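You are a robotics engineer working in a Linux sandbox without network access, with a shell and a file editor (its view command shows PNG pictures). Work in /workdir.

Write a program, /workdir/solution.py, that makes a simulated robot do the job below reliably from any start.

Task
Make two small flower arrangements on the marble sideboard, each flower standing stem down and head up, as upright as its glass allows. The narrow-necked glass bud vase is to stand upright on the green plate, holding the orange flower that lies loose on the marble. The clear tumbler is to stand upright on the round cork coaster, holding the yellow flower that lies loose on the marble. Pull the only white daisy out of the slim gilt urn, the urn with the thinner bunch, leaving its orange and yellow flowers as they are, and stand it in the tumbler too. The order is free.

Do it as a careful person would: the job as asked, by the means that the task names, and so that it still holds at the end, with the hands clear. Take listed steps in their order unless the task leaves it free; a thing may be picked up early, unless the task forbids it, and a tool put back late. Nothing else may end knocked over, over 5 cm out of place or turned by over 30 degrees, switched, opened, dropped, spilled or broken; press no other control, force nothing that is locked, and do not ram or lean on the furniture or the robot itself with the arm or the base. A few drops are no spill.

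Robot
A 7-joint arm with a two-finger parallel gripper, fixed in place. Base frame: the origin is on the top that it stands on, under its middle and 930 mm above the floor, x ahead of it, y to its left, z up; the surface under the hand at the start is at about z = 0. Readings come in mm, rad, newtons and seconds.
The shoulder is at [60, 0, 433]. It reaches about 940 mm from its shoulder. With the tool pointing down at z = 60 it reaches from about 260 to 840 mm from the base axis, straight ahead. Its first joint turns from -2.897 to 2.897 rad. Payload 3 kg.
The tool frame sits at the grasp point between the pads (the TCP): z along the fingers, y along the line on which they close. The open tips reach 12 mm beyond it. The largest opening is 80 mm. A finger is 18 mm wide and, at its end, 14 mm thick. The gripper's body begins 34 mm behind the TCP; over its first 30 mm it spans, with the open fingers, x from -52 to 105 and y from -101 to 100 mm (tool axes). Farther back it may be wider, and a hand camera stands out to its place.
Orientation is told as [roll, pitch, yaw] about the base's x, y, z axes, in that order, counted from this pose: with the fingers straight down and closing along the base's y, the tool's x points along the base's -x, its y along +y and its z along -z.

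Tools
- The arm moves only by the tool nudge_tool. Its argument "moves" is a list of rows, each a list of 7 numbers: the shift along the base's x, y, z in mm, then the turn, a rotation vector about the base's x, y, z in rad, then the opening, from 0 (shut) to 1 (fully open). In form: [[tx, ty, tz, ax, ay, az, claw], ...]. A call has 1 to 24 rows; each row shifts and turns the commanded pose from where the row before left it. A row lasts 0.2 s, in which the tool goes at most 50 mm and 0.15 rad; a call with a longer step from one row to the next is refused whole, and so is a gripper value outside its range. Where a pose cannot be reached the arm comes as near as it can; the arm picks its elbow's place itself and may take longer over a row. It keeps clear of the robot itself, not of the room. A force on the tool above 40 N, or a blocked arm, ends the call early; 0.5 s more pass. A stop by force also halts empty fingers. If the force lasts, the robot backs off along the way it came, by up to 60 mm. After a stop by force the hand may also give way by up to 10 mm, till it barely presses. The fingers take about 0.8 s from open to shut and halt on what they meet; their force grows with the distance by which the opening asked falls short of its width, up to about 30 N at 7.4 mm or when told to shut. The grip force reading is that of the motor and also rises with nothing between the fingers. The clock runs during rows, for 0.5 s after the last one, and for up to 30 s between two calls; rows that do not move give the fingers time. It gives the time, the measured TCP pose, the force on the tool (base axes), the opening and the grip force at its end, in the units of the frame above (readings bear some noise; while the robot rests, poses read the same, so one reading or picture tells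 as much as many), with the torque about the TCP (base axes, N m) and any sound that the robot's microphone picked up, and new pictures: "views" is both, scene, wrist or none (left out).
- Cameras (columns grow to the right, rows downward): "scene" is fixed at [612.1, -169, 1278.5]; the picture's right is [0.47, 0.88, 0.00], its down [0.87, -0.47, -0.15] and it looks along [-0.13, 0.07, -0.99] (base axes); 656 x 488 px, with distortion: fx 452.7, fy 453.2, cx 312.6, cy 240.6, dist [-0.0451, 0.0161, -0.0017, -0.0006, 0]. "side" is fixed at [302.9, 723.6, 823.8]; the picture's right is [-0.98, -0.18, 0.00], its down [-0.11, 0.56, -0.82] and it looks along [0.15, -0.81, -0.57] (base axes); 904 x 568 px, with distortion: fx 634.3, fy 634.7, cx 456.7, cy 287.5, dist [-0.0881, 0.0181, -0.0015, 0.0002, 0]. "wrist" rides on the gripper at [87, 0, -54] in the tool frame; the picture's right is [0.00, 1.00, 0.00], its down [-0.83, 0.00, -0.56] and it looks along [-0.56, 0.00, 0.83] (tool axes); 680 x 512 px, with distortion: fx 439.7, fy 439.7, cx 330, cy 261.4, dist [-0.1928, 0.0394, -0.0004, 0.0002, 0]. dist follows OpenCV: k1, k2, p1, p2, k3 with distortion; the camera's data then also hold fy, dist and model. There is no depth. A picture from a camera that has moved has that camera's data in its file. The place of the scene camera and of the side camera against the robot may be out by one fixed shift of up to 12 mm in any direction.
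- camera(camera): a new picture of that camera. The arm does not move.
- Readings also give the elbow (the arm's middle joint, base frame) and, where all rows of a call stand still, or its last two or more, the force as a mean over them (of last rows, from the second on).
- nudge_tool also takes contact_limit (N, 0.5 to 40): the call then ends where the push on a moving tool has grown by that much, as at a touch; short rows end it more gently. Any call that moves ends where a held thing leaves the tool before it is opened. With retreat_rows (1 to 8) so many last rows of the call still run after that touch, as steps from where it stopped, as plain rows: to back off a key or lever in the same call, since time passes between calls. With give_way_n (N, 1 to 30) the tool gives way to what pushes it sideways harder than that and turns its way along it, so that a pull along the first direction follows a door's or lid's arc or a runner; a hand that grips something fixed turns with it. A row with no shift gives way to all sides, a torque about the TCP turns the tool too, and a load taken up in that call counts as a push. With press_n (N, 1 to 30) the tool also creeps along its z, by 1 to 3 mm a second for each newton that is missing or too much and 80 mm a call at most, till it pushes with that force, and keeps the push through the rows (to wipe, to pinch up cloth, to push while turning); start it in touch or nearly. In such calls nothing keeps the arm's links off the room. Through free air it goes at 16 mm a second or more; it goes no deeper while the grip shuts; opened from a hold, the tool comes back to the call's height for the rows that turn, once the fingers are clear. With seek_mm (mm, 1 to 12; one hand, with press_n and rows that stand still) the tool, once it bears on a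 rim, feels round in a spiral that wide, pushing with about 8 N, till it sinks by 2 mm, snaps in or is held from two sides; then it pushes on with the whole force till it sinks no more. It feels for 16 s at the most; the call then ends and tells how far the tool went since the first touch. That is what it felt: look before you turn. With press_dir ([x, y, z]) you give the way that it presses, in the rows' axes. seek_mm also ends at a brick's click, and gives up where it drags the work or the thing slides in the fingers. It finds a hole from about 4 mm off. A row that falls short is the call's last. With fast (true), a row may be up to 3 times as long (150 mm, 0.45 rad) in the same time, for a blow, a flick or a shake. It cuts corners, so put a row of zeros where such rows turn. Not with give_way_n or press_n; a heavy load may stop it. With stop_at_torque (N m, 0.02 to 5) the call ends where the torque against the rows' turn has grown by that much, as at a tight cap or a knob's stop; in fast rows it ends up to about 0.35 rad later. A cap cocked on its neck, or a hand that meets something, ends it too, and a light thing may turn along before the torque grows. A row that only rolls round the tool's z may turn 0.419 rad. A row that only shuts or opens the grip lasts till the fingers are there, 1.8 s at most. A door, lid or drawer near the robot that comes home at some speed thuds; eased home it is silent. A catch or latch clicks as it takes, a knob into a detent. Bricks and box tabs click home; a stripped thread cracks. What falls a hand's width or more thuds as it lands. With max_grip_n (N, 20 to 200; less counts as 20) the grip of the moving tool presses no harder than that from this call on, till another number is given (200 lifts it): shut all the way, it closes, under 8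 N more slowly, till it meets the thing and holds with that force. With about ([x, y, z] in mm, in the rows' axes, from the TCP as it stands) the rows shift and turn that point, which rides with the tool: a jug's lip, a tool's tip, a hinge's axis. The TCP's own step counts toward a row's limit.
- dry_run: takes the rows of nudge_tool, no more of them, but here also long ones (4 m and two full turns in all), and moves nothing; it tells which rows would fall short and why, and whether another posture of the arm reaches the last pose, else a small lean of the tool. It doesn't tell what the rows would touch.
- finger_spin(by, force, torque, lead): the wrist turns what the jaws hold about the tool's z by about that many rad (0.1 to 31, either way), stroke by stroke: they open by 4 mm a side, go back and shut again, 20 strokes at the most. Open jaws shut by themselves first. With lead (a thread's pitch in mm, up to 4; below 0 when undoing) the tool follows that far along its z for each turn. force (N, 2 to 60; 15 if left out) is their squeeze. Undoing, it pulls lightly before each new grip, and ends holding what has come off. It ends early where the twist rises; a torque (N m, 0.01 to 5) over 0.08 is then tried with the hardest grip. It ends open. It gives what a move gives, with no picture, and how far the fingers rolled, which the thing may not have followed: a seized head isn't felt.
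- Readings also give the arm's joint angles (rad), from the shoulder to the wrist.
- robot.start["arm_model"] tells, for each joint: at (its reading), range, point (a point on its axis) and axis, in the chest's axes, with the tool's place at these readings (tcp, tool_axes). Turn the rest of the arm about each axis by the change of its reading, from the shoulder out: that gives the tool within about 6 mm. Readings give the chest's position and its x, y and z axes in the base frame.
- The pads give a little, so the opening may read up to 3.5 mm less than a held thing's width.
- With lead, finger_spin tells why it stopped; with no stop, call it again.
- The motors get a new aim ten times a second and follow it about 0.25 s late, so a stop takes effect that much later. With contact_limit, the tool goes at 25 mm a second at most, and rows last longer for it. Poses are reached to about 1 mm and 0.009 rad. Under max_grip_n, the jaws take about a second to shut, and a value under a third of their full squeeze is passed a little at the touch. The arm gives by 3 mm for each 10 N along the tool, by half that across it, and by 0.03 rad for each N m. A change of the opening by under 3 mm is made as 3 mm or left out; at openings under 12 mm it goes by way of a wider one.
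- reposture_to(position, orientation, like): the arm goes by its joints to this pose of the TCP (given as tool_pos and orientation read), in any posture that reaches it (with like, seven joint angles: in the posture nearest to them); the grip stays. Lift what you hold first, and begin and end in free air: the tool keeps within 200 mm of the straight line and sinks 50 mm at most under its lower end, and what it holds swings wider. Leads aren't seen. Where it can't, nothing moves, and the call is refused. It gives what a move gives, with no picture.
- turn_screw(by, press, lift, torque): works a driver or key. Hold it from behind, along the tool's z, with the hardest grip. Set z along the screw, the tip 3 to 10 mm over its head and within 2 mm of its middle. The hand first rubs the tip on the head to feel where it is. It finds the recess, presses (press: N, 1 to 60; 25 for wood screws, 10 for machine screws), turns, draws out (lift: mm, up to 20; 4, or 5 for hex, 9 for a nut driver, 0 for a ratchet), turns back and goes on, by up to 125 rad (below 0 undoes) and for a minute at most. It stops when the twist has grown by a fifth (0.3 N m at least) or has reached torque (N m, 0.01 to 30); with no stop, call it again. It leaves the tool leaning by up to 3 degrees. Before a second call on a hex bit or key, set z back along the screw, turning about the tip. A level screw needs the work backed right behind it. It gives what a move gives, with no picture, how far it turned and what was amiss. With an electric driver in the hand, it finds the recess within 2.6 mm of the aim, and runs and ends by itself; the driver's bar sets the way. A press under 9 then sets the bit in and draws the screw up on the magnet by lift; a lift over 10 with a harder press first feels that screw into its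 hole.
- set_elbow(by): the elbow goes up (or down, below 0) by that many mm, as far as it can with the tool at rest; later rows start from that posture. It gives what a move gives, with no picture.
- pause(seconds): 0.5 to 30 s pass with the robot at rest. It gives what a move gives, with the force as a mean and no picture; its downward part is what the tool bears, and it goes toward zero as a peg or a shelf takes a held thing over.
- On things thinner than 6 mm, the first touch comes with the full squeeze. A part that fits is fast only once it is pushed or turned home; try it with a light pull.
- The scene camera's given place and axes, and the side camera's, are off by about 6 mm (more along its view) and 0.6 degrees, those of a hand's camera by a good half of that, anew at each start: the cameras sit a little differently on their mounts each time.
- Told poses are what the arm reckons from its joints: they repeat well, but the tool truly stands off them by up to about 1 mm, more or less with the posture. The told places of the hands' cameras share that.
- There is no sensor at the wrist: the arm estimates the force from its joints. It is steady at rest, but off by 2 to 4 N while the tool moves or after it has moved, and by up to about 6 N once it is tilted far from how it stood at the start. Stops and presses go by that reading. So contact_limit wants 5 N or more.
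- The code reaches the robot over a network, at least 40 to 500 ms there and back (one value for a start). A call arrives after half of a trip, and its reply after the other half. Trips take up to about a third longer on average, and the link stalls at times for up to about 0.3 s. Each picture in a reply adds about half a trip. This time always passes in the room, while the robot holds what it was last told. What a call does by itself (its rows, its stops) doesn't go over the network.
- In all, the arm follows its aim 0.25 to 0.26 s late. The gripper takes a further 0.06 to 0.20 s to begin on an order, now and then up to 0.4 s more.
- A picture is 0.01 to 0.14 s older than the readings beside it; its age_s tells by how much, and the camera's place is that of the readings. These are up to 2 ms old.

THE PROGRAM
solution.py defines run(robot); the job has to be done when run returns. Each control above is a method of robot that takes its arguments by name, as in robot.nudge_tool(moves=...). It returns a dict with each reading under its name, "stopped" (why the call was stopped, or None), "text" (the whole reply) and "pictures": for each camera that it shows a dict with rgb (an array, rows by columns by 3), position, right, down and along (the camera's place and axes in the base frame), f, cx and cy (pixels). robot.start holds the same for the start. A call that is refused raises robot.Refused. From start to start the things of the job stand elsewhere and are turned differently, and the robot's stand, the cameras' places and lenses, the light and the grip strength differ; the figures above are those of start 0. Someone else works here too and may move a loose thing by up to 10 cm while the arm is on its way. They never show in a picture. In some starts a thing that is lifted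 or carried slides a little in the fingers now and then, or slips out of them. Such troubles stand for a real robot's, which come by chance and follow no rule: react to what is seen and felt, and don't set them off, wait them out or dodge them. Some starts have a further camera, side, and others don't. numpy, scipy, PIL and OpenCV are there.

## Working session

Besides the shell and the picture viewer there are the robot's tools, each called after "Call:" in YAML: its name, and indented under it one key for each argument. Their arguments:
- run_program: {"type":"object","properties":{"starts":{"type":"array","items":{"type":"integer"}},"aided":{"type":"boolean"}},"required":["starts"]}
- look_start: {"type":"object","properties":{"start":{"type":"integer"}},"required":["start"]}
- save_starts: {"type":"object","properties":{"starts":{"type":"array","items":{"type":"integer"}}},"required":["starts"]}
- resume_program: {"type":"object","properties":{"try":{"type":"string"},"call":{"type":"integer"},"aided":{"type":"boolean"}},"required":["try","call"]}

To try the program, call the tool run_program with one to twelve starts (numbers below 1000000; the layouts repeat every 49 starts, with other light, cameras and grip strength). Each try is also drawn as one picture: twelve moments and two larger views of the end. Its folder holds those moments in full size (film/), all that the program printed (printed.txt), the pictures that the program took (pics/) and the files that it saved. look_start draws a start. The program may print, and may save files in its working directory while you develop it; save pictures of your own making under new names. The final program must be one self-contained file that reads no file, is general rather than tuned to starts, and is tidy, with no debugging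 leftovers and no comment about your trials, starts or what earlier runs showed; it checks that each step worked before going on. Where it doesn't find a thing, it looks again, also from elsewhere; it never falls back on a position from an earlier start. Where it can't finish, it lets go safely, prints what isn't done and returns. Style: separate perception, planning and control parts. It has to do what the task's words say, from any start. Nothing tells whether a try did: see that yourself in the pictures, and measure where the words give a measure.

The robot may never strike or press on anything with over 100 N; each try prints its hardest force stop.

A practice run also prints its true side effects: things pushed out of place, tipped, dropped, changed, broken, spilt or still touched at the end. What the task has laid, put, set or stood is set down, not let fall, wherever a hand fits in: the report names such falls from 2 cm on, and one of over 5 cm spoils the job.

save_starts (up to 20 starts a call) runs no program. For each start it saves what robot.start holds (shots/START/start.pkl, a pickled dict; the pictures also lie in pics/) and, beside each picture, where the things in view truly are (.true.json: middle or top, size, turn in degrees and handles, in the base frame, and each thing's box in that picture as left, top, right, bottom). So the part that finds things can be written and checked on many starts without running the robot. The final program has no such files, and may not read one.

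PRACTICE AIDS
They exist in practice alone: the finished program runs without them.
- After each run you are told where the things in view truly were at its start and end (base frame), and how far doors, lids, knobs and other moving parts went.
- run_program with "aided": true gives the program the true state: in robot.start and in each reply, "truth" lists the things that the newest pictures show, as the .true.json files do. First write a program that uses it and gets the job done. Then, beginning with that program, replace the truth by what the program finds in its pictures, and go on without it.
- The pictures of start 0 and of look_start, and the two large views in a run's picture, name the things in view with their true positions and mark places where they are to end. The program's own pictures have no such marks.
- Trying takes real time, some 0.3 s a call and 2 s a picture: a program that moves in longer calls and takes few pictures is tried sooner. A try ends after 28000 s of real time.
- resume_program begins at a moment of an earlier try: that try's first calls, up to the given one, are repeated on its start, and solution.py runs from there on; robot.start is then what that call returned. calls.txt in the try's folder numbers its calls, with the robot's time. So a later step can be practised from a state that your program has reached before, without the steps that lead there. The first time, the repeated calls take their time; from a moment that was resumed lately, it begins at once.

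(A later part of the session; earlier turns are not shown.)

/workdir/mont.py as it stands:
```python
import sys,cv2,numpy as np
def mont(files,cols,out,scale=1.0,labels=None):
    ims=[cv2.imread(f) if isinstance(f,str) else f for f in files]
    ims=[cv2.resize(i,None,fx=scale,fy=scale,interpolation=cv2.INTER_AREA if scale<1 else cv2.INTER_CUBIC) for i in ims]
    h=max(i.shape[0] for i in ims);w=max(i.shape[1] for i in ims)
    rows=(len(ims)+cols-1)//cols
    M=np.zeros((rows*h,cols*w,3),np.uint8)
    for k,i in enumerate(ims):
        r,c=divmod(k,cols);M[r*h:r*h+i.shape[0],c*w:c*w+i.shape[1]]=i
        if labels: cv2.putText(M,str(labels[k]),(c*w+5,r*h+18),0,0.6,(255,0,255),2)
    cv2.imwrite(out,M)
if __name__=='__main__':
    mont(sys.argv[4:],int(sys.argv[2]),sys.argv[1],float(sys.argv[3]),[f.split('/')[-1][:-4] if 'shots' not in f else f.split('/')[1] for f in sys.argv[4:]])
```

View /workdir/v/a.png

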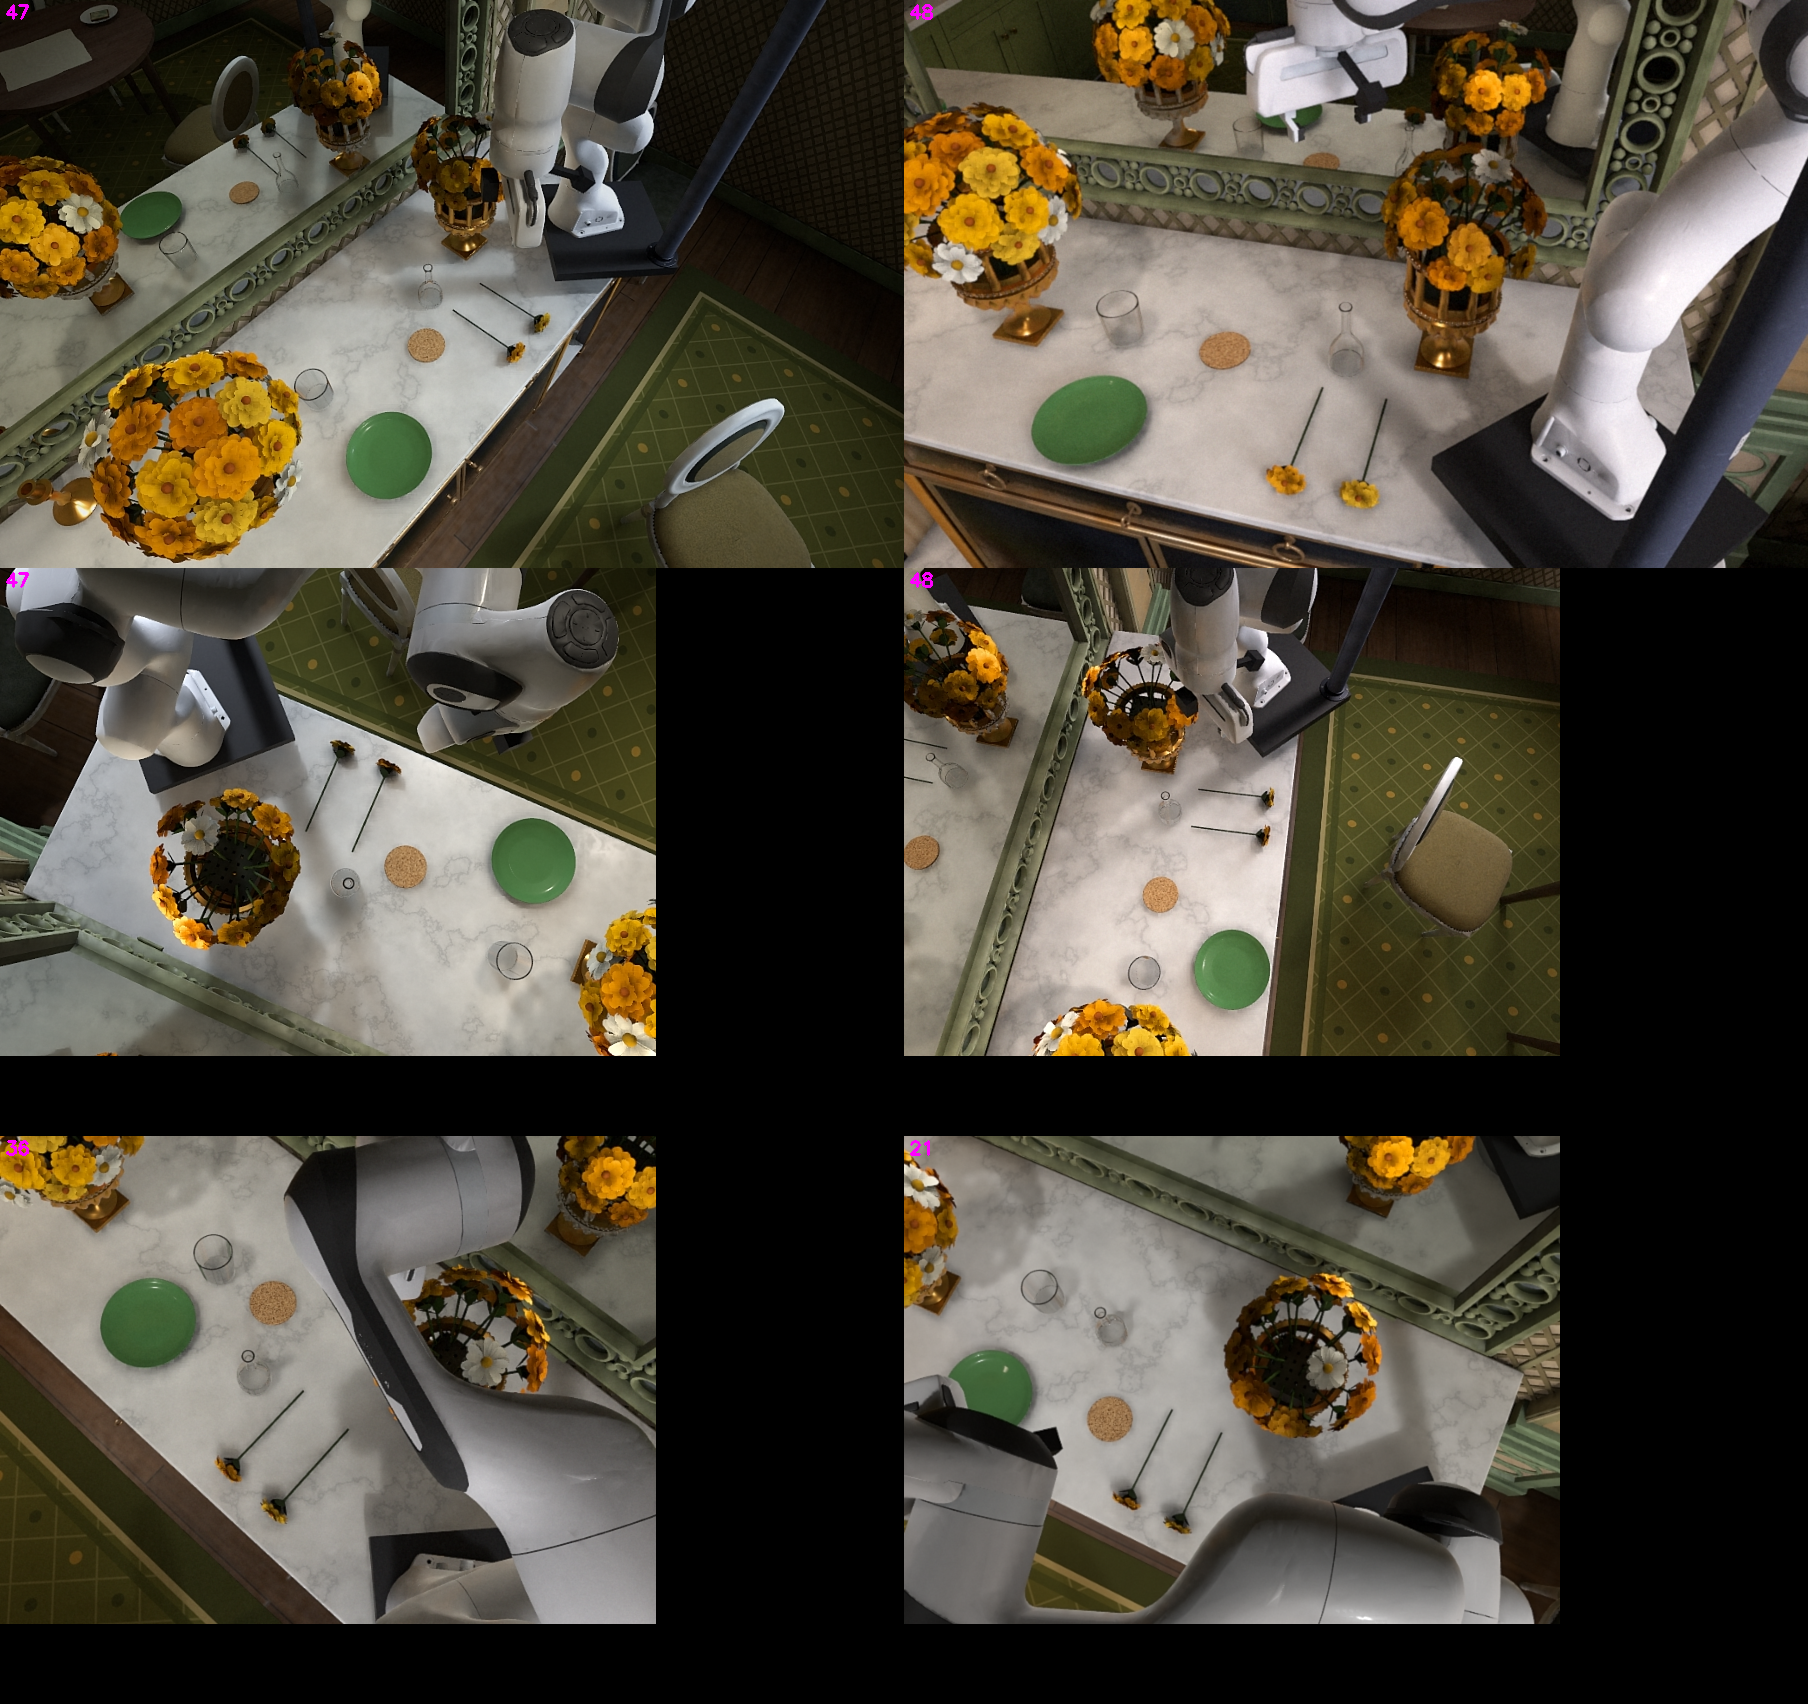

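View /workdir/v/b.png

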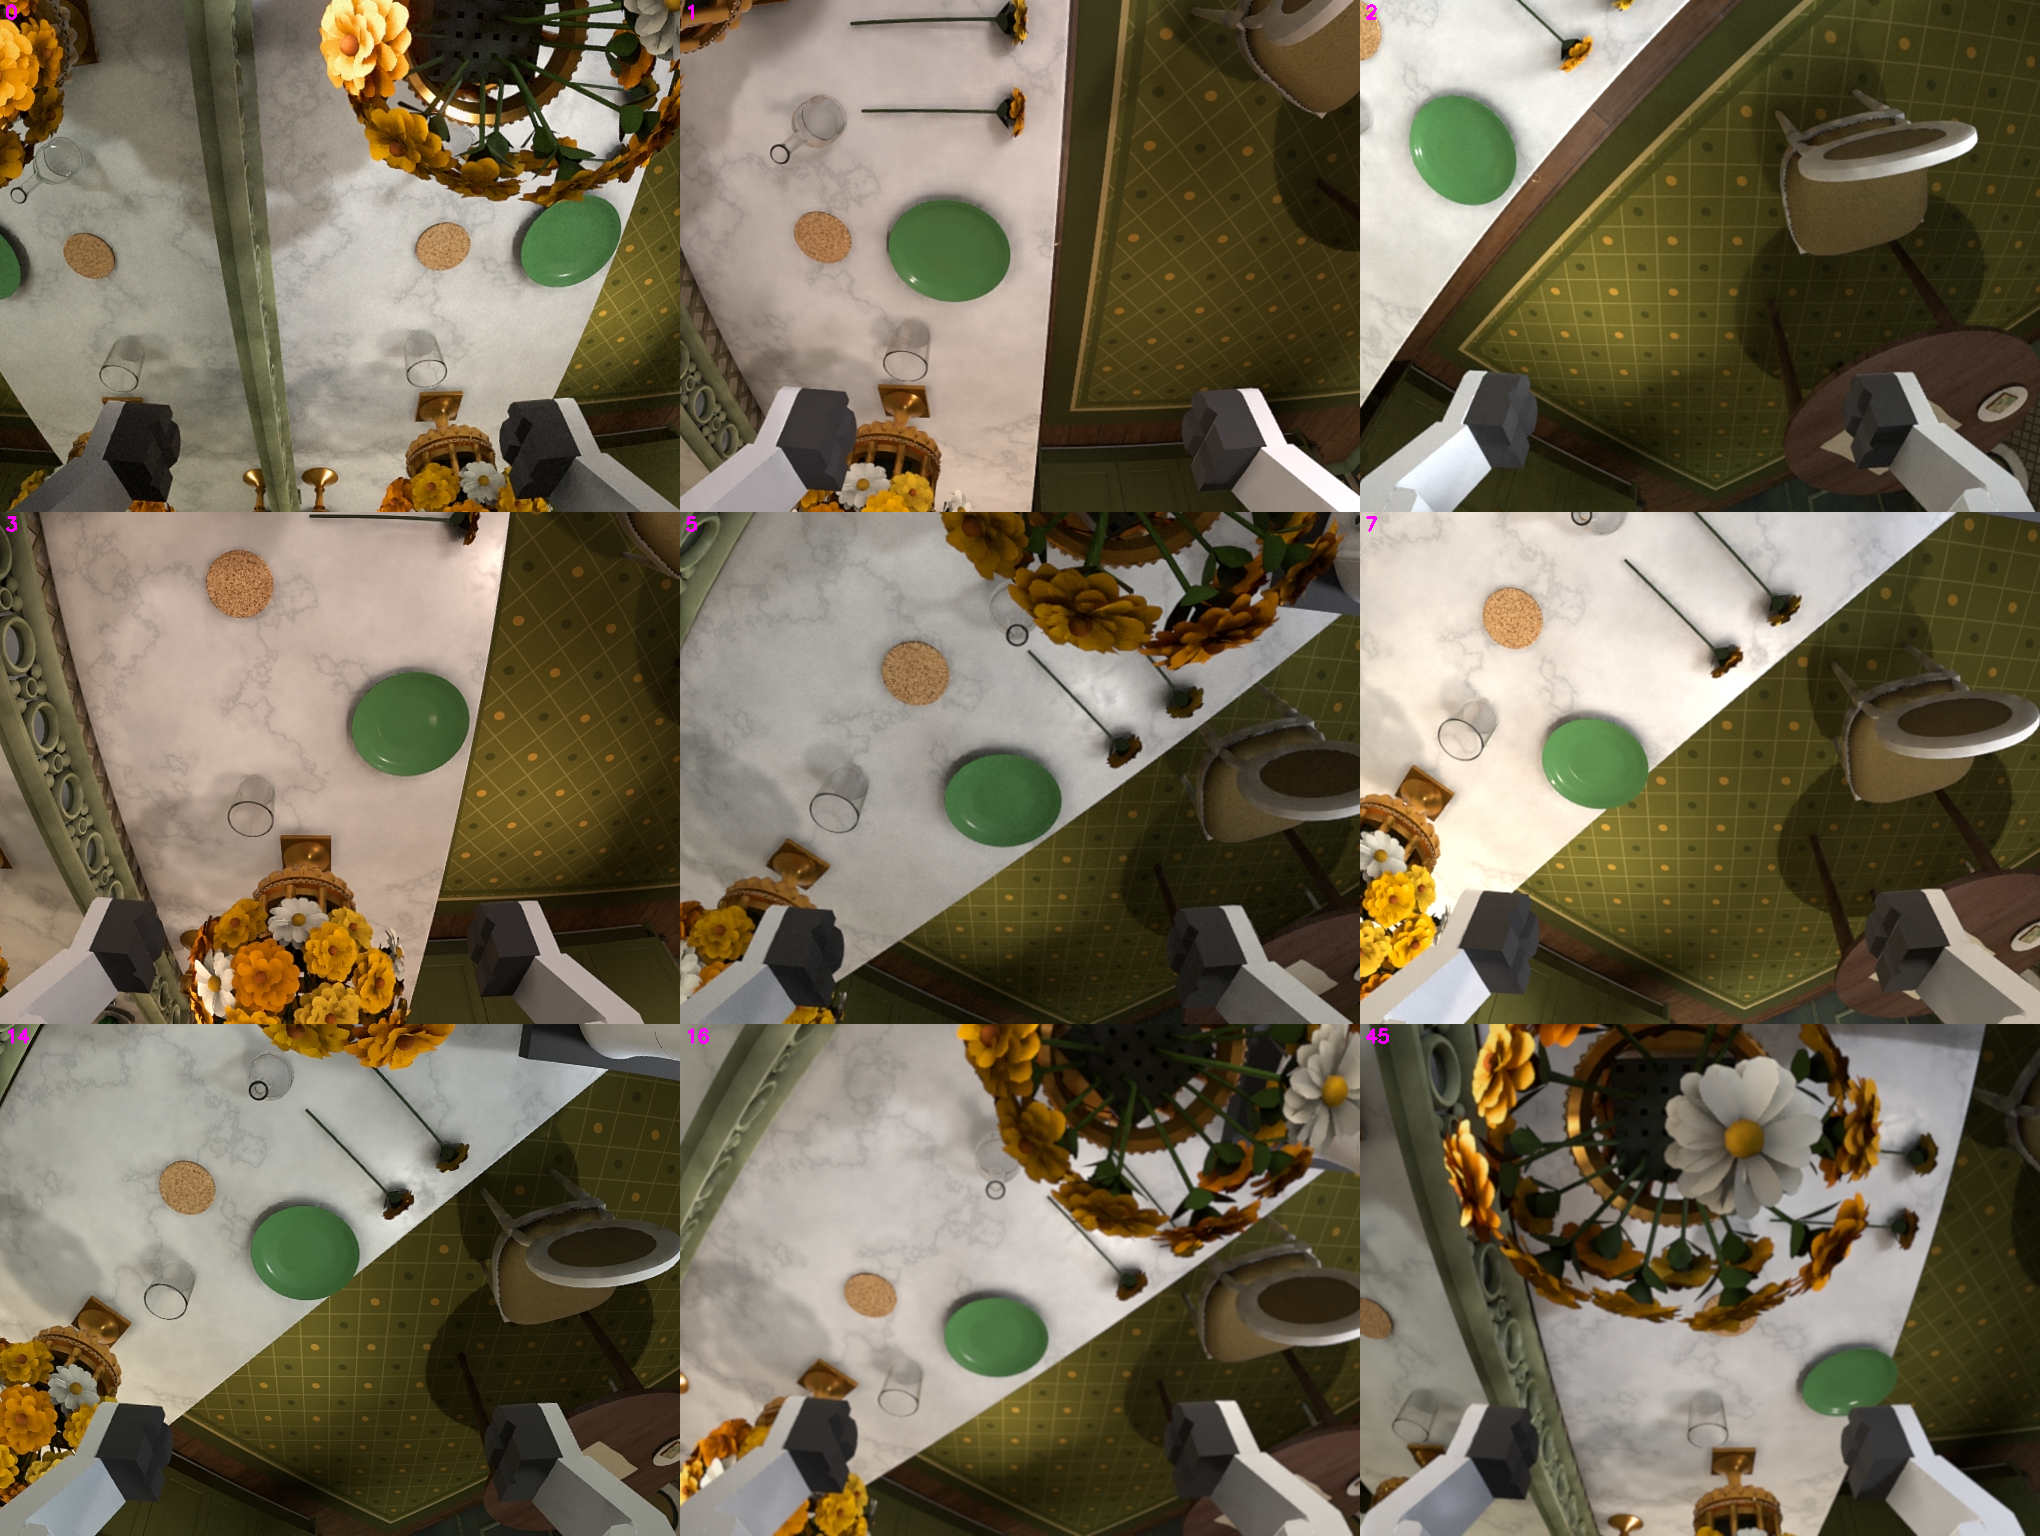

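```bash
cd /workdir; cat > kin_test.py <<'E'
import pickle,numpy as np
from scipy.spatial.transform import Rotation as Rot
def rx(a): c,s=np.cos(a),np.sin(a); return np.array([[1,0,0,0],[0,c,-s,0],[0,s,c,0],[0,0,0,1]])
def rz(a): c,s=np.cos(a),np.sin(a); return np.array([[c,-s,0,0],[s,c,0,0],[0,0,1,0],[0,0,0,1]])
def tr(x,y,z): T=np.eye(4);T[:3,3]=x,y,z;return T
A=[0,0,0,82.5,-82.5,0,88];D=[333,0,316,0,384,0,0];AL=np.array([0,-1,1,1,-1,1,1])*np.pi/2
def fk(q):
    T=tr(60,0,100);out=[]
    for a,d,al,t in zip(A,D,AL,q):
        T=T@rx(al)@tr(a,0,0)@rz(t)@tr(0,0,d);out.append(T)
    return out
for i in range(0,60,5):
    s=pickle.load(open(f'shots/{i}/start.pkl','rb'))
    for q in (np.array(s['joint angles']),np.array(s['arm_model']['at'])):
        f=np.array([q[0],q[1],q[2],-q[3],q[4],np.pi-q[5],q[6]])
        F=fk(f);T=F[-1]@tr(0,0,207)
        print(i,np.round(T[:3,3]-s['tool_pos'],1),np.round(T[:3,0],3),np.round(T[:3,2],3),np.round(F[3][:3,3]-s['elbow'],1), s['orientation'])
    w=s['pictures']['wrist']
    R=Rot.from_euler('xyz',s['orientation']).as_matrix()@np.diag([-1,1,-1])
    print('   cam',np.round(R.T@(w['position']-s['tool_pos']),1),np.round(R.T@w['along'],4),np.round(R.T@w['right'],4))
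E
python3 kin_test.py
```

```text
0 [-0.3 -0.3  0.3] [ 1.    -0.     0.001] [ 0.001 -0.001 -1.   ] [ 0.4  0.4 -0.8] [0.0, 0.0, 0.0]
0 [ 0.   0.2 -0.1] [ 1.  0. -0.] [-0. -0. -1.] [ 0.5  0.3 -0.8] [0.0, 0.0, 0.0]
   cam [ 86.9   0.2 -53.5] [-0.5612 -0.0025  0.8277] [-0.0022  1.      0.0016]
5 [-0.   0.2  0.4] [ 1.  0. -0.] [-0.  0. -1.] [0.2 0.5 0.3] [0.0, 0.0, 0.0]
5 [-0.1 -0.  -0. ] [ 1.     0.    -0.001] [-0.001  0.001 -1.   ] [0.3 0.2 0.3] [0.0, 0.0, 0.0]
   cam [ 87.   -0.3 -53.7] [-0.5624  0.0022  0.8268] [ 0.0011  1.     -0.002 ]
10 [ 0.3  0.4 -0.4] [1.    0.    0.001] [ 0.001  0.001 -1.   ] [-0.3  0.1 -0.5] [0.0, 0.0, 0.0]
10 [ 0.1  0.1 -0.2] [ 1.  0. -0.] [-0.  0. -1.] [-0.2  0.2 -0.4] [0.0, 0.0, 0.0]
   cam [ 86.5  -0.3 -53.4] [-5.622e-01 -1.000e-04  8.271e-01] [5.e-04 1.e+00 4.e-04]
15 [ 0.4  0.7 -0.4] [ 1.     0.    -0.001] [-0.001  0.001 -1.   ] [ 0.3 -0.4 -0. ] [0.0, 0.0, 0.0]
15 [ 0.1  0.2 -0. ] [ 1. -0.  0.] [ 0.  0. -1.] [ 0.2 -0.5 -0. ] [0.0, 0.0, 0.0]
   cam [ 86.5   0.5 -53.7] [-5.618e-01  4.000e-04  8.273e-01] [-0.0017  1.     -0.0016]
20 [ 0.3 -0.1 -0.1] [ 1.    -0.001  0.001] [ 0.001 -0.001 -1.   ] [-0.2 -0.6  0. ] [0.0, 0.0, -0.002]
20 [ 0.   0.3 -0.1] [ 1.    -0.001 -0.   ] [-0.  0. -1.] [-0.4 -0.6  0. ] [0.0, 0.0, -0.002]
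   cam [ 86.5  -0.3 -53.6] [-0.563   0.002   0.8265] [ 2.0e-04  1.0e+00 -2.3e-03]
25 [ 0.  -0.3 -0.2] [ 1.    -0.002 -0.001] [-0.001 -0.    -1.   ] [-0.1 -0.1  0.3] [0.0, 0.0, -0.002]
25 [0.1 0.1 0.2] [ 1.    -0.001  0.   ] [ 0. -0. -1.] [-0.4 -0.1  0.3] [0.0, 0.0, -0.002]
   cam [ 86.8  -0.6 -53.8] [-0.563   0.0018  0.8265] [ 0.0018  1.     -0.001 ]
30 [0.4 0.4 0.3] [ 1.     0.002 -0.   ] [-0.    -0.002 -1.   ] [ 0.  -0.1  0.4] [0.0, 0.0, 0.0]
30 [ 0.1  0.1 -0.1] [ 1. -0.  0.] [ 0.    -0.001 -1.   ] [ 0.2 -0.1  0.4] [0.0, 0.0, 0.0]
   cam [ 86.3  -0.2 -53.6] [-5.620e-01 -4.000e-04  8.271e-01] [9.0e-04 1.0e+00 1.2e-03]
35 [0.1 0.2 0.1] [1.    0.001 0.   ] [ 0. -0. -1.] [-0.5  0.7 -0.2] [0.0, 0.0, 0.0]
35 [ 0. -0. -0.] [ 1. -0.  0.] [ 0. -0. -1.] [-0.5  0.5 -0.2] [0.0, 0.0, 0.0]
   cam [ 86.9   0.1 -53.4] [-0.5627 -0.0022  0.8267] [-0.0018  1.      0.0015]
40 [ 0.  -0.2  0.4] [ 1. -0.  0.] [ 0.     0.001 -1.   ] [ 0.2 -0.3 -0.2] [0.0, 0.0, 0.0]
40 [0.  0.2 0.1] [ 1. -0.  0.] [ 0.  0. -1.] [ 0.3 -0.3 -0.2] [0.0, 0.0, 0.0]
   cam [ 86.8  -0.2 -53.8] [-5.609e-01 -4.000e-04  8.279e-01] [-1.6e-03  1.0e+00 -6.0e-04]
45 [0.1 0.3 0. ] [1.    0.001 0.001] [ 0.001 -0.    -1.   ] [-0.6 -0.3  0.1] [0.0, 0.0, -0.001]
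45 [0.2 0.1 0. ] [ 1.    -0.001  0.   ] [ 0. -0. -1.] [-0.3 -0.3  0.4] [0.0, 0.0, -0.001]
   cam [ 86.1   0.2 -53.5] [-5.619e-01  3.000e-04  8.273e-01] [-2.e-04  1.e+00 -5.e-04]
50 [ 0.1  0.5 -0.1] [ 1.     0.003 -0.002] [-0.002 -0.001 -1.   ] [0.6 0.1 0.6] [0.0, 0.002, 0.0]
50 [-0.1  0.   0. ] [ 1.     0.    -0.002] [-0.002  0.    -1.   ] [0.3 0.1 0.5] [0.0, 0.002, 0.0]
   cam [ 86.6  -0.6 -53.9] [-0.5627 -0.0012  0.8268] [-2.4e-03  1.0e+00 -2.0e-04]
55 [ 0.4  0.7 -0.6] [ 1.     0.003 -0.002] [-0.002 -0.001 -1.   ] [ 0.6 -0.4 -0.2] [-0.002, 0.0, 0.0]
55 [0.1 0.1 0.1] [ 1.     0.001 -0.001] [-0.001 -0.002 -1.   ] [ 0.4 -0.4 -0.3] [-0.002, 0.0, 0.0]
   cam [ 86.9  -0.  -53.9] [-0.5636 -0.      0.8261] [2.e-04 1.e+00 2.e-04]
```

```bash
mkdir -p /workdir/src /workdir/x; cd /workdir; cat > src/10_geometry.py <<'E'
# =============================================================================
# Geometry (mm and rad, base frame; a pose is a 4 x 4 matrix)
# =============================================================================

UP = np.array([0.0, 0.0, 1.0])
TOOL_DOWN = np.diag([-1.0, 1.0, -1.0])


def unit(v):
    v = np.asarray(v, float)
    return v / np.maximum(np.linalg.norm(v, axis=-1, keepdims=True), 1e-12)


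def norm(v):
    return float(np.linalg.norm(v))


def at_height(p, z):
    return np.array([p[0], p[1], z], float)


def heading(angle):
    return np.array([np.cos(angle), np.sin(angle), 0.0])


def bearing(v):
    return float(np.arctan2(v[1], v[0]))


def wrap(angle):
    return (angle + np.pi) % (2 * np.pi) - np.pi


def angle_between(a, b):
    return float(np.arccos(np.clip(unit(a) @ unit(b), -1, 1)))


def turn(axis, angle):
    return Rotation.from_rotvec(unit(axis) * angle).as_matrix()


def turn_between(a, b):
    """The shortest turn that takes direction a to direction b."""
    return turn(np.cross(a, b), angle_between(a, b))


def rotvec(matrix):
    return Rotation.from_matrix(matrix).as_rotvec()


def make_pose(axes, position):
    pose = np.eye(4)
    pose[:3, :3] = axes
    pose[:3, 3] = position
    return pose


def tool_axes(along, closing):
    """Tool axes with the fingers along one direction, closing as near as may be along another."""
    z = unit(along)
    y = unit(closing - (closing @ z) * z)
    return np.column_stack([np.cross(y, z), y, z])


def shifted(pose, shift):
    return make_pose(pose[:3, :3], pose[:3, 3] + shift)


def turned_about(pose, matrix, pivot):
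    return make_pose(matrix @ pose[:3, :3], pivot + matrix @ (pose[:3, 3] - pivot))


def to_base(pose, points):
    return np.asarray(points, float) @ pose[:3, :3].T + pose[:3, 3]


def to_local(pose, points):
    return (np.asarray(points, float) - pose[:3, 3]) @ pose[:3, :3]


def blend(a, b, part):
    step = Rotation.from_rotvec(rotvec(b[:3, :3] @ a[:3, :3].T) * part).as_matrix()
    return make_pose(step @ a[:3, :3], a[:3, 3] + part * (b[:3, 3] - a[:3, 3]))


def pose_gap(a, b):
    return norm(b[:3, 3] - a[:3, 3]), norm(rotvec(b[:3, :3] @ a[:3, :3].T))


def poses_between(a, b, step_mm, step_rad):
    distance, angle = pose_gap(a, b)
    count = max(1, int(np.ceil(max(distance / step_mm, angle / step_rad))))
    return [blend(a, b, (k + 1) / count) for k in range(count)]


def circle_points(centre, radius, count):
    angles = np.linspace(0, 2 * np.pi, count, endpoint=False)
    return centre + radius * np.column_stack([np.cos(angles), np.sin(angles), np.zeros(count)])


def nearest_to_rays(origins, directions):
    """The point that lies nearest to some rays, and its greatest distance from one."""
    across = [np.eye(3) - np.outer(d, d) for d in unit(directions)]
    point = np.linalg.lstsq(sum(across), sum(m @ o for m, o in zip(across, origins)), rcond=None)[0]
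    return point, max(norm(m @ (point - o)) for m, o in zip(across, origins))


E
cat > src/30_arm.py <<'E'
# =============================================================================
# Planning: the arm's kinematics
# =============================================================================

SHOULDER = np.array([60.0, 0.0, 433.0])
UPPER_ARM, ELBOW_OFFSET, FOREARM, WRIST_OFFSET, HAND_LENGTH = 316.0, 82.5, 384.0, 88.0, 207.0
JOINT_LOW = np.array([-2.862, -1.727, -2.862, 0.105, -2.862, -0.575, -3.647])
JOINT_HIGH = np.array([2.862, 1.727, 2.862, 3.036, 2.862, 3.124, 2.076])
QUARTER = np.array([[1.0, 0, 0], [0, 0, -1], [0, 1, 0]])
LINK_TWIST = [np.eye(3), QUARTER.T, QUARTER, QUARTER, QUARTER.T, QUARTER, QUARTER]
LINK_SHIFT = np.array([SHOULDER, [0, 0, 0], [0, -UPPER_ARM, 0], [ELBOW_OFFSET, 0, 0],
                       [-ELBOW_OFFSET, FOREARM, 0], [0, 0, 0], [WRIST_OFFSET, -HAND_LENGTH, 0]])
JOINT_SIGN = np.array([1, 1, 1, -1, 1, -1, 1.0])
JOINT_ZERO = np.array([0, 0, 0, 0, 0, np.pi, np.pi])


def about_z(angles):
    out = np.zeros(np.shape(angles) + (3, 3))
    out[..., 0, 0] = out[..., 1, 1] = np.cos(angles)
    out[..., 1, 0] = np.sin(angles)
    out[..., 0, 1] = -out[..., 1, 0]
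    out[..., 2, 2] = 1
    return out


def link_frames(joints):
    """Axes (n, 7, 3, 3) and origins (n, 7, 3) of the links; the last link is the tool."""
    spins = about_z(np.atleast_2d(joints) * JOINT_SIGN + JOINT_ZERO)
    axes, origins = np.empty_like(spins), np.empty(spins.shape[:3])
    frame, origin = np.eye(3), np.zeros(3)
    for k in range(7):
        origin = origin + frame @ LINK_SHIFT[k]
        frame = frame @ LINK_TWIST[k] @ spins[:, k]
        axes[:, k], origins[:, k] = frame, origin
    return axes, origins


def tool_pose(joints):
    axes, origins = link_frames(joints)
    return make_pose(axes[0, 6], origins[0, 6])


def joint_margin(joints):
    return np.minimum(joints - JOINT_LOW, JOINT_HIGH - joints).min(axis=-1)


def postures(pose, margin=0.1, step=0.06):
    """Joint angles (n, 7) that reach a tool pose, sampled over the last joint's range."""
    q7 = np.tile(np.arange(JOINT_LOW[6] + margin, JOINT_HIGH[6] - margin, step), 2)
    branch = np.repeat([1.0, -1.0], len(q7) // 2)
    frame6 = pose[:3, :3] @ about_z(-q7 - np.pi) @ QUARTER.T
    back = SHOULDER - (pose[:3, 3] - frame6 @ LINK_SHIFT[6])
    upper, fore = np.hypot(UPPER_ARM, ELBOW_OFFSET), np.hypot(FOREARM, ELBOW_OFFSET)
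    cos_bend = ((back ** 2).sum(1) - upper ** 2 - fore ** 2) / (2 * upper * fore)
    q4 = np.arctan2(ELBOW_OFFSET, UPPER_ARM) + np.arctan2(ELBOW_OFFSET, FOREARM) + np.arccos(np.clip(cos_bend, -1, 1))
    vx = UPPER_ARM * np.sin(q4) + ELBOW_OFFSET * (1 - np.cos(q4))
    vy = -UPPER_ARM * np.cos(q4) - ELBOW_OFFSET * np.sin(q4) - FOREARM
    local = np.einsum('nij,ni->nj', frame6, back)
    sin5 = local[:, 2] / vx
    q5 = np.arctan2(sin5, branch * np.sqrt(np.maximum(1 - sin5 ** 2, 0)))
    spin6 = np.arctan2(vy, vx * np.cos(q5)) - np.arctan2(local[:, 1], local[:, 0])
    q6 = wrap(np.pi - spin6 - 1.3) + 1.3
    frame3 = frame6 @ about_z(-spin6) @ QUARTER.T @ about_z(-q5) @ QUARTER @ about_z(q4) @ QUARTER.T
    q1 = np.arctan2(frame3[:, 1, 2], frame3[:, 0, 2])
    q2 = np.arccos(np.clip(frame3[:, 2, 2], -1, 1))
    q3 = np.arctan2(frame3[:, 2, 1], -frame3[:, 2, 0])
    exists = (np.abs(cos_bend) < 1) & (np.abs(sin5) < 1)
    forward = np.column_stack([q1, q2, q3, q4, q5, q6, q7])[exists]
    backward = np.column_stack([wrap(q1 + np.pi), -q2, wrap(q3 + np.pi), q4, q5, q6, q7])[exists]
    found = np.vstack([forward, backward])
    return found[joint_margin(found) > margin]


def jacobians(axes, origins):
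    """How the tool moves (in m) and turns for each joint: (n, 6, 7)."""
    spin = axes[:, :, :, 2] * JOINT_SIGN[:, None]
    move = np.cross(spin, origins[:, 6:7] - origins) / 1000
    return np.concatenate([move, spin], axis=2).transpose(0, 2, 1)


def follow(joints, poses):
    """Postures (steps, n, 7) that follow tool poses with least joint motion, and the worst miss in mm."""
    joints = np.atleast_2d(joints).copy()
    track, worst = [], np.zeros(len(joints))
    for pose in poses:
        for attempt in range(4):
            axes, origins = link_frames(joints)
            twist = 0.5 * np.cross(axes[:, 6].transpose(0, 2, 1), pose[:3, :3].T).sum(1)
            error = np.hstack([(pose[:3, 3] - origins[:, 6]) / 1000, twist])
            miss = np.linalg.norm(error * [1000, 1000, 1000, 200, 200, 200], axis=1)
            if attempt == 3 or miss.max() < 0.3:
                break
            jac = jacobians(axes, origins)
            gain = np.linalg.solve(jac @ jac.transpose(0, 2, 1) + 2e-4 * np.eye(6), error[:, :, None])
            joints = joints + np.clip((jac.transpose(0, 2, 1) @ gain)[:, :, 0], -0.3, 0.3)
        worst = np.maximum(worst, miss)
        track.append(joints)
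    return np.array(track), worst


E
cat > src/00_head.py <<'E'
"""Makes two small flower arrangements on a marble sideboard."""

import cv2
import numpy as np
from scipy import ndimage, optimize
from scipy.spatial.transform import Rotation

E
cat src/00_head.py src/10_geometry.py src/30_arm.py > base.py
cat > t.py <<'E'
from base import *
import pickle,time
for i in (0,5,12):
    s=pickle.load(open(f'shots/{i}/start.pkl','rb'))
    q=np.array(s['joint angles']);T=tool_pose(q);print(T.round(3),s['tool_pos'])
    t=time.time();Q=postures(T);print(time.time()-t,len(Q),np.abs(Q-q).max(1).min(), max(pose_gap(tool_pose(x),T)[0] for x in Q),max(pose_gap(tool_pose(x),T)[1] for x in Q))
    t=time.time();tr,w=follow(Q,poses_between(T,shifted(T,[50,50,-100]),20,.1));print(time.time()-t,w.round(1)[:10])
E
python3 t.py
```

```text
[[-1.00000e+00  0.00000e+00  1.00000e-03  3.31500e+02]
 [ 0.00000e+00  1.00000e+00 -1.00000e-03 -3.54784e+02]
 [-1.00000e-03 -1.00000e-03 -1.00000e+00  6.15147e+02]
 [ 0.00000e+00  0.00000e+00  0.00000e+00  1.00000e+00]] [331.8, -354.5, 614.8]
0.0005724430084228516 59 0.0763671002336313 4.43961293735052e-13 8.6464554732757e-16
0.004619121551513672 [0. 0. 0. 0. 0. 0. 0. 0. 0. 0.]
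[[  -1.      -0.      -0.     135.166]
 [  -0.       1.       0.    -459.321]
 [   0.       0.      -1.     557.823]
 [   0.       0.       0.       1.   ]] [135.2, -459.5, 557.4]
0.00038433074951171875 45 0.07084594313149162 8.183280925145464e-13 1.9976081723948212e-15
0.003823995590209961 [0. 0. 0. 0. 0. 0. 0. 0. 0. 0.]
[[-1.00000e+00  8.00000e-03 -3.00000e-03  4.06996e+02]
 [ 8.00000e-03  1.00000e+00  3.00000e-03  9.30160e+01]
 [ 3.00000e-03  3.00000e-03 -1.00000e+00  6.21377e+02]
 [ 0.00000e+00  0.00000e+00  0.00000e+00  1.00000e+00]] [407.2, 93.2, 621.2]
0.0003712177276611328 77 0.023440168269375478 5.362597410144533e-13 1.0889839871996279e-15
0.00473475456237793 [0. 0. 0. 0. 0. 0. 0. 0. 0. 0.]
```

```bash
cd /workdir; cat > x/common.py <<'E'

import pickle
CAM_P=np.array([86.7,0,-53.7]); CAM_A=unit([-0.5622,0,0.827])
def euler(pose): return Rotation.from_matrix(pose[:3,:3]@TOOL_DOWN).as_euler('xyz').tolist()
def read_pose(r): return make_pose(Rotation.from_euler('xyz',r['orientation']).as_matrix()@TOOL_DOWN, r['tool_pos'])
def view_pose(eye,target,right):
    a=unit(np.array(target,float)-eye); y=unit(right-(right@a)*a)
    R=np.column_stack([np.cross(y,a),y,a])@np.column_stack([np.cross([0,1,0],CAM_A),[0,1,0],CAM_A]).T
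    return make_pose(R,np.array(eye,float)-R@CAM_P)
class X:
    def __init__(s,robot): s.r=robot; s.last=robot.start; s.log=[]
    def q(s): return np.array(s.last['joint angles'])
    def pose(s): return read_pose(s.last)
    def go(s,pose,like=None):
        Q=postures(pose)
        if not len(Q): print('no ik',pose[:3,3]); return False
        ref=s.q() if like is None else np.array(like)
        q=Q[np.argmin(((Q-ref)**2).sum(1)-2*np.minimum(joint_margin(Q),.4))]
        t=s.last['time_s']
        try: s.last=s.r.reposture_to(position=pose[:3,3].tolist(),orientation=euler(pose),like=q.tolist())
        except s.r.Refused as e: print('refused',e,q.round(2)); return False
        print('go',q.round(2),'dq',(s.q()-q).round(2),'gap',np.round(pose_gap(pose,s.pose()),3),'t',round(s.last['time_s']-t,1),s.last['stopped'])
        return True
    def line(s,pose,claw,mm=25,rad=.08,extra=0,**kw):
        a=s.pose(); P=poses_between(a,pose,mm,rad); rows=[]
        for p in P:
            rows.append([*(p[:3,3]-a[:3,3]),*rotvec(p[:3,:3]@a[:3,:3].T),claw]); a=p
        rows+=[[0]*6+[claw]]*extra
        pred=follow(s.q(),P)[0][-1,0]
        for k in range(0,len(rows),24):
            s.last=s.r.nudge_tool(moves=[[float(v) for v in r] for r in rows[k:k+24]],views='none',**kw)
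            if s.last['stopped']: break
        print('line',s.q().round(2),'dq',(s.q()-pred).round(2),'gap',np.round(pose_gap(pose,s.pose()),3),s.last['stopped'],s.last['opening'],s.last['grip_force'],s.last['ft_force'])
    def pic(s,*cams):
        for c in cams:
            r=s.r.camera(camera=c); s.log.append((c,{k:v for k,v in s.last.items() if k!='pictures'},r))
    def save(s): pickle.dump(s.log,open('log.pkl','wb'))
E
cat > x/e1.py <<'E'
def run(robot):
    x=X(robot); Y=np.array([0,1.,0]); XX=np.array([1.,0,0])
    x.go(make_pose(TOOL_DOWN,[450,0,600])); print(x.last['text']); x.pic('scene','side','wrist'); print(x.log[-1][2]['text'], x.log[-1][2].keys())
    x.go(view_pose([420,40,300],[420,40,0],Y)); x.pic('wrist','side')
    x.go(view_pose([420,330,200],[420,120,20],-XX)); x.pic('wrist','side')
    x.go(view_pose([420,330,200],[420,120,20],XX)); x.pic('wrist','side')
    x.go(view_pose([520,40,330],[465,-167,90],XX)); x.pic('wrist','side')
    x.go(view_pose([640,-120,260],[896,-172,60],Y)); x.pic('wrist','side')
    x.go(view_pose([560,-40,600],[700,-40,0],Y)); x.pic('wrist')
    x.go(view_pose([400,0,600],[238,-185,420],unit([1,-1,0]))); x.pic('wrist','side')
    x.go(view_pose([420,-20,480],[238,-185,420],unit([1,-1,0]))); x.pic('wrist','side')
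    x.go(view_pose([250,-185,700],[238,-185,420],Y)); x.pic('wrist','side')
    x.save()
E
cat base.py x/common.py x/e1.py > solution.py
```

```text
(no output)
```

Call:
run_program:
  starts: [0]
  aided: true

```text
start 0: the program ran to its end; ended at 33 s after 30 calls; force stops 0; side effects: none; picture: runs/004_start0/film.png
truly, at the start (base frame, mm): spare silk marigold middle [480.0, 34.0, 13.0], turned 180.0 degrees; bud vase top [465.0, -167.0, 12.0], turned -162.0 degrees; bud vase middle [465.0, -167.0, 75.0], turned -162.0 degrees; side plate top [643.0, 84.0, 6.0], turned -171.0 degrees; tumbler middle [896.0, -172.0, 46.0], turned -65.0 degrees; coaster top [660.0, -156.0, 6.0], turned -75.0 degrees; silk daisy middle [238.0, -185.0, 319.0], turned -180.0 degrees; tumbler top [896.0, -172.0, 12.0], turned -65.0 degrees; spare silk marigold middle [360.0, 34.0, 13.0], turned 180.0 degrees; silk marigold middle [277.0, -307.0, 288.0], turned 180.0 degrees; silk marigold middle [331.0, -282.0, 285.0], turned 180.0 degrees; silk marigold middle [353.0, -243.0, 282.0], turned -180.0 degrees; silk marigold middle [218.0, -284.0, 283.0], turned -180.0 degrees; silk marigold middle [343.0, -176.0, 288.0], turned 180.0 degrees; silk marigold middle [192.0, -252.0, 281.0], turned 180.0 degrees; silk marigold middle [320.0, -301.0, 250.0], turned 180.0 degrees
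truly, at the end (base frame, mm): spare silk marigold middle [480.0, 34.0, 13.0], turned 180.0 degrees; bud vase top [465.0, -167.0, 12.0], turned -162.0 degrees; bud vase middle [465.0, -167.0, 75.0], turned -162.0 degrees; side plate top [643.0, 84.0, 6.0], turned -171.0 degrees; tumbler middle [896.0, -172.0, 46.0], turned -65.0 degrees; coaster top [660.0, -156.0, 6.0], turned -75.0 degrees; silk daisy middle [238.0, -185.0, 319.0], turned -180.0 degrees; tumbler top [896.0, -172.0, 12.0], turned -65.0 degrees; spare silk marigold middle [360.0, 34.0, 13.0], turned 180.0 degrees; silk marigold middle [323.0, -142.0, 289.0], turned -180.0 degrees; silk marigold middle [343.0, -176.0, 288.0], turned 180.0 degrees; silk marigold middle [353.0, -243.0, 282.0], turned -180.0 degrees; silk marigold middle [195.0, -183.0, 287.0], turned -180.0 degrees; silk marigold middle [250.0, -128.0, 278.0], turned 180.0 degrees; silk marigold middle [331.0, -282.0, 285.0], turned 180.0 degrees; silk marigold middle [277.0, -307.0, 288.0], turned 180.0 degrees
truly, parts that move: silver drawer ring turns from 0 (shut) to 120 (open) degrees: 0 at the start, 0 to 0 on the way, 0 at the end; drawer key turns from 0 (shut) to 90 (open) degrees: -0 at the start, -0 to -0 on the way, -0 at the end
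go [-0.02 -0.52  0.01  2.15  0.01  1.51 -0.01] dq [-0.01  0.    0.   -0.    0.01  0.   -0.  ] gap [0.141 0.004] t 2.0 None
time_s: 2.0
tool_pos: [450.1, 0.1, 600.0]
orientation: [0.003, 0.002, 0.0]
ft_force: [-0.6, 1.6, -1.8]
moment: [-0.18, -0.27, 0.03]
opening: 79.9
grip_force: 0.1
joint angles: [-0.024, -0.522, 0.017, 2.152, 0.012, 1.511, -0.01]
elbow: [-25.9, 4.0, 748.0]
chest position: [0.1, -0.1, 432.9]
chest axes: [[1.0, 0.0001, 0.0], [-0.0001, 1.0, 0.0], [0.0, 0.0, 1.0]]
taken dict_keys(['stopped', 'text', 'taken', 'truth', 'pictures'])
go [0.05 0.3  0.03 2.28 0.04 1.15 0.05] dq [-0.04  0.    0.04 -0.   -0.01  0.    0.01] gap [0.233 0.003] t 3.1 None
go [ 0.96  1.1   0.01  1.5  -0.65  1.9  -0.31] dq [-0.01 -0.    0.01  0.   -0.   -0.    0.  ] gap [0.594 0.004] t 3.0 None
go [ 1.94  0.77 -1.15  2.46  0.83  0.73  1.67] dq [ 0.    0.01 -0.   -0.    0.01  0.   -0.  ] gap [0.303 0.002] t 4.1 None
go [ 1.5   0.54 -1.57  2.44  0.54  0.92  1.19] dq [-0.    0.   -0.    0.    0.01  0.01 -0.02] gap [2.076 0.009] t 2.2 None
go [ 0.56  0.79 -0.79  1.84  0.87  0.52 -0.61] dq [-0.04 -0.03  0.05  0.01 -0.06 -0.03  0.04] gap [0.256 0.003] t 4.0 None
go [ 0.66  0.39 -0.9   1.44  0.21  1.82 -0.25] dq [-0.02 -0.02  0.03  0.   -0.01 -0.01  0.01] gap [0.228 0.005] t 3.3 None
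go [ 1.51  1.46 -2.42  2.32  0.5   1.9   1.13] dq [ 0.37 -0.29 -0.04  0.03 -0.21 -0.16  0.33] gap [0.416 0.001] t 3.7 None
go [ 1.76  1.23 -2.11  2.43  0.21  1.66  1.55] dq [-0.  0.  0. -0.  0.  0. -0.] gap [0.97  0.002] t 2.1 None
go [ 1.8   0.63 -2.5   2.1  -0.13  2.   -0.91] dq [-0.07  0.03  0.05  0.    0.02 -0.   -0.04] gap [0.562 0.005] t 4.8 None
```

```bash
cd /workdir; ls runs/004_start0 runs/004_start0/pics; cat runs/004_start0/calls.txt | head -12; python3 mont.py v/a.png 3 1 $(ls runs/004_start0/pics/*wrist.png | tail -9); python3 mont.py v/b.png 3 0.72 $(ls runs/004_start0/pics/*side.png | tail -9)
```

```text
runs/004_start0:
calls.txt
film
film.png
log.pkl
pics
printed.txt
solution.py

runs/004_start0/pics:
000_scene.json
000_scene.png
000_side.json
000_side.png
000_wrist.json
000_wrist.png
002_scene.json
002_scene.png
003_side.json
003_side.png
004_wrist.json
004_wrist.png
006_wrist.json
006_wrist.png
007_side.json
007_side.png
010_wrist.json
010_wrist.png
011_side.json
011_side.png
013_wrist.json
013_wrist.png
014_side.json
014_side.png
017_wrist.json
017_wrist.png
018_side.json
018_side.png
020_wrist.json
020_wrist.png
021_side.json
021_side.png
024_wrist.json
024_wrist.png
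026_wrist.json
026_wrist.png
027_side.json
027_side.png
030_wrist.json
030_wrist.png
031_side.json
031_side.png
033_wrist.json
033_wrist.png
035_side.json
035_side.png
1 2.0 s reposture_to
2 2.2 s camera
3 2.5 s camera
4 2.8 s camera
5 5.1 s reposture_to
6 5.3 s camera
7 5.6 s camera
8 8.1 s reposture_to
9 8.3 s camera
10 8.5 s camera
11 12.2 s reposture_to
12 12.4 s camera
```

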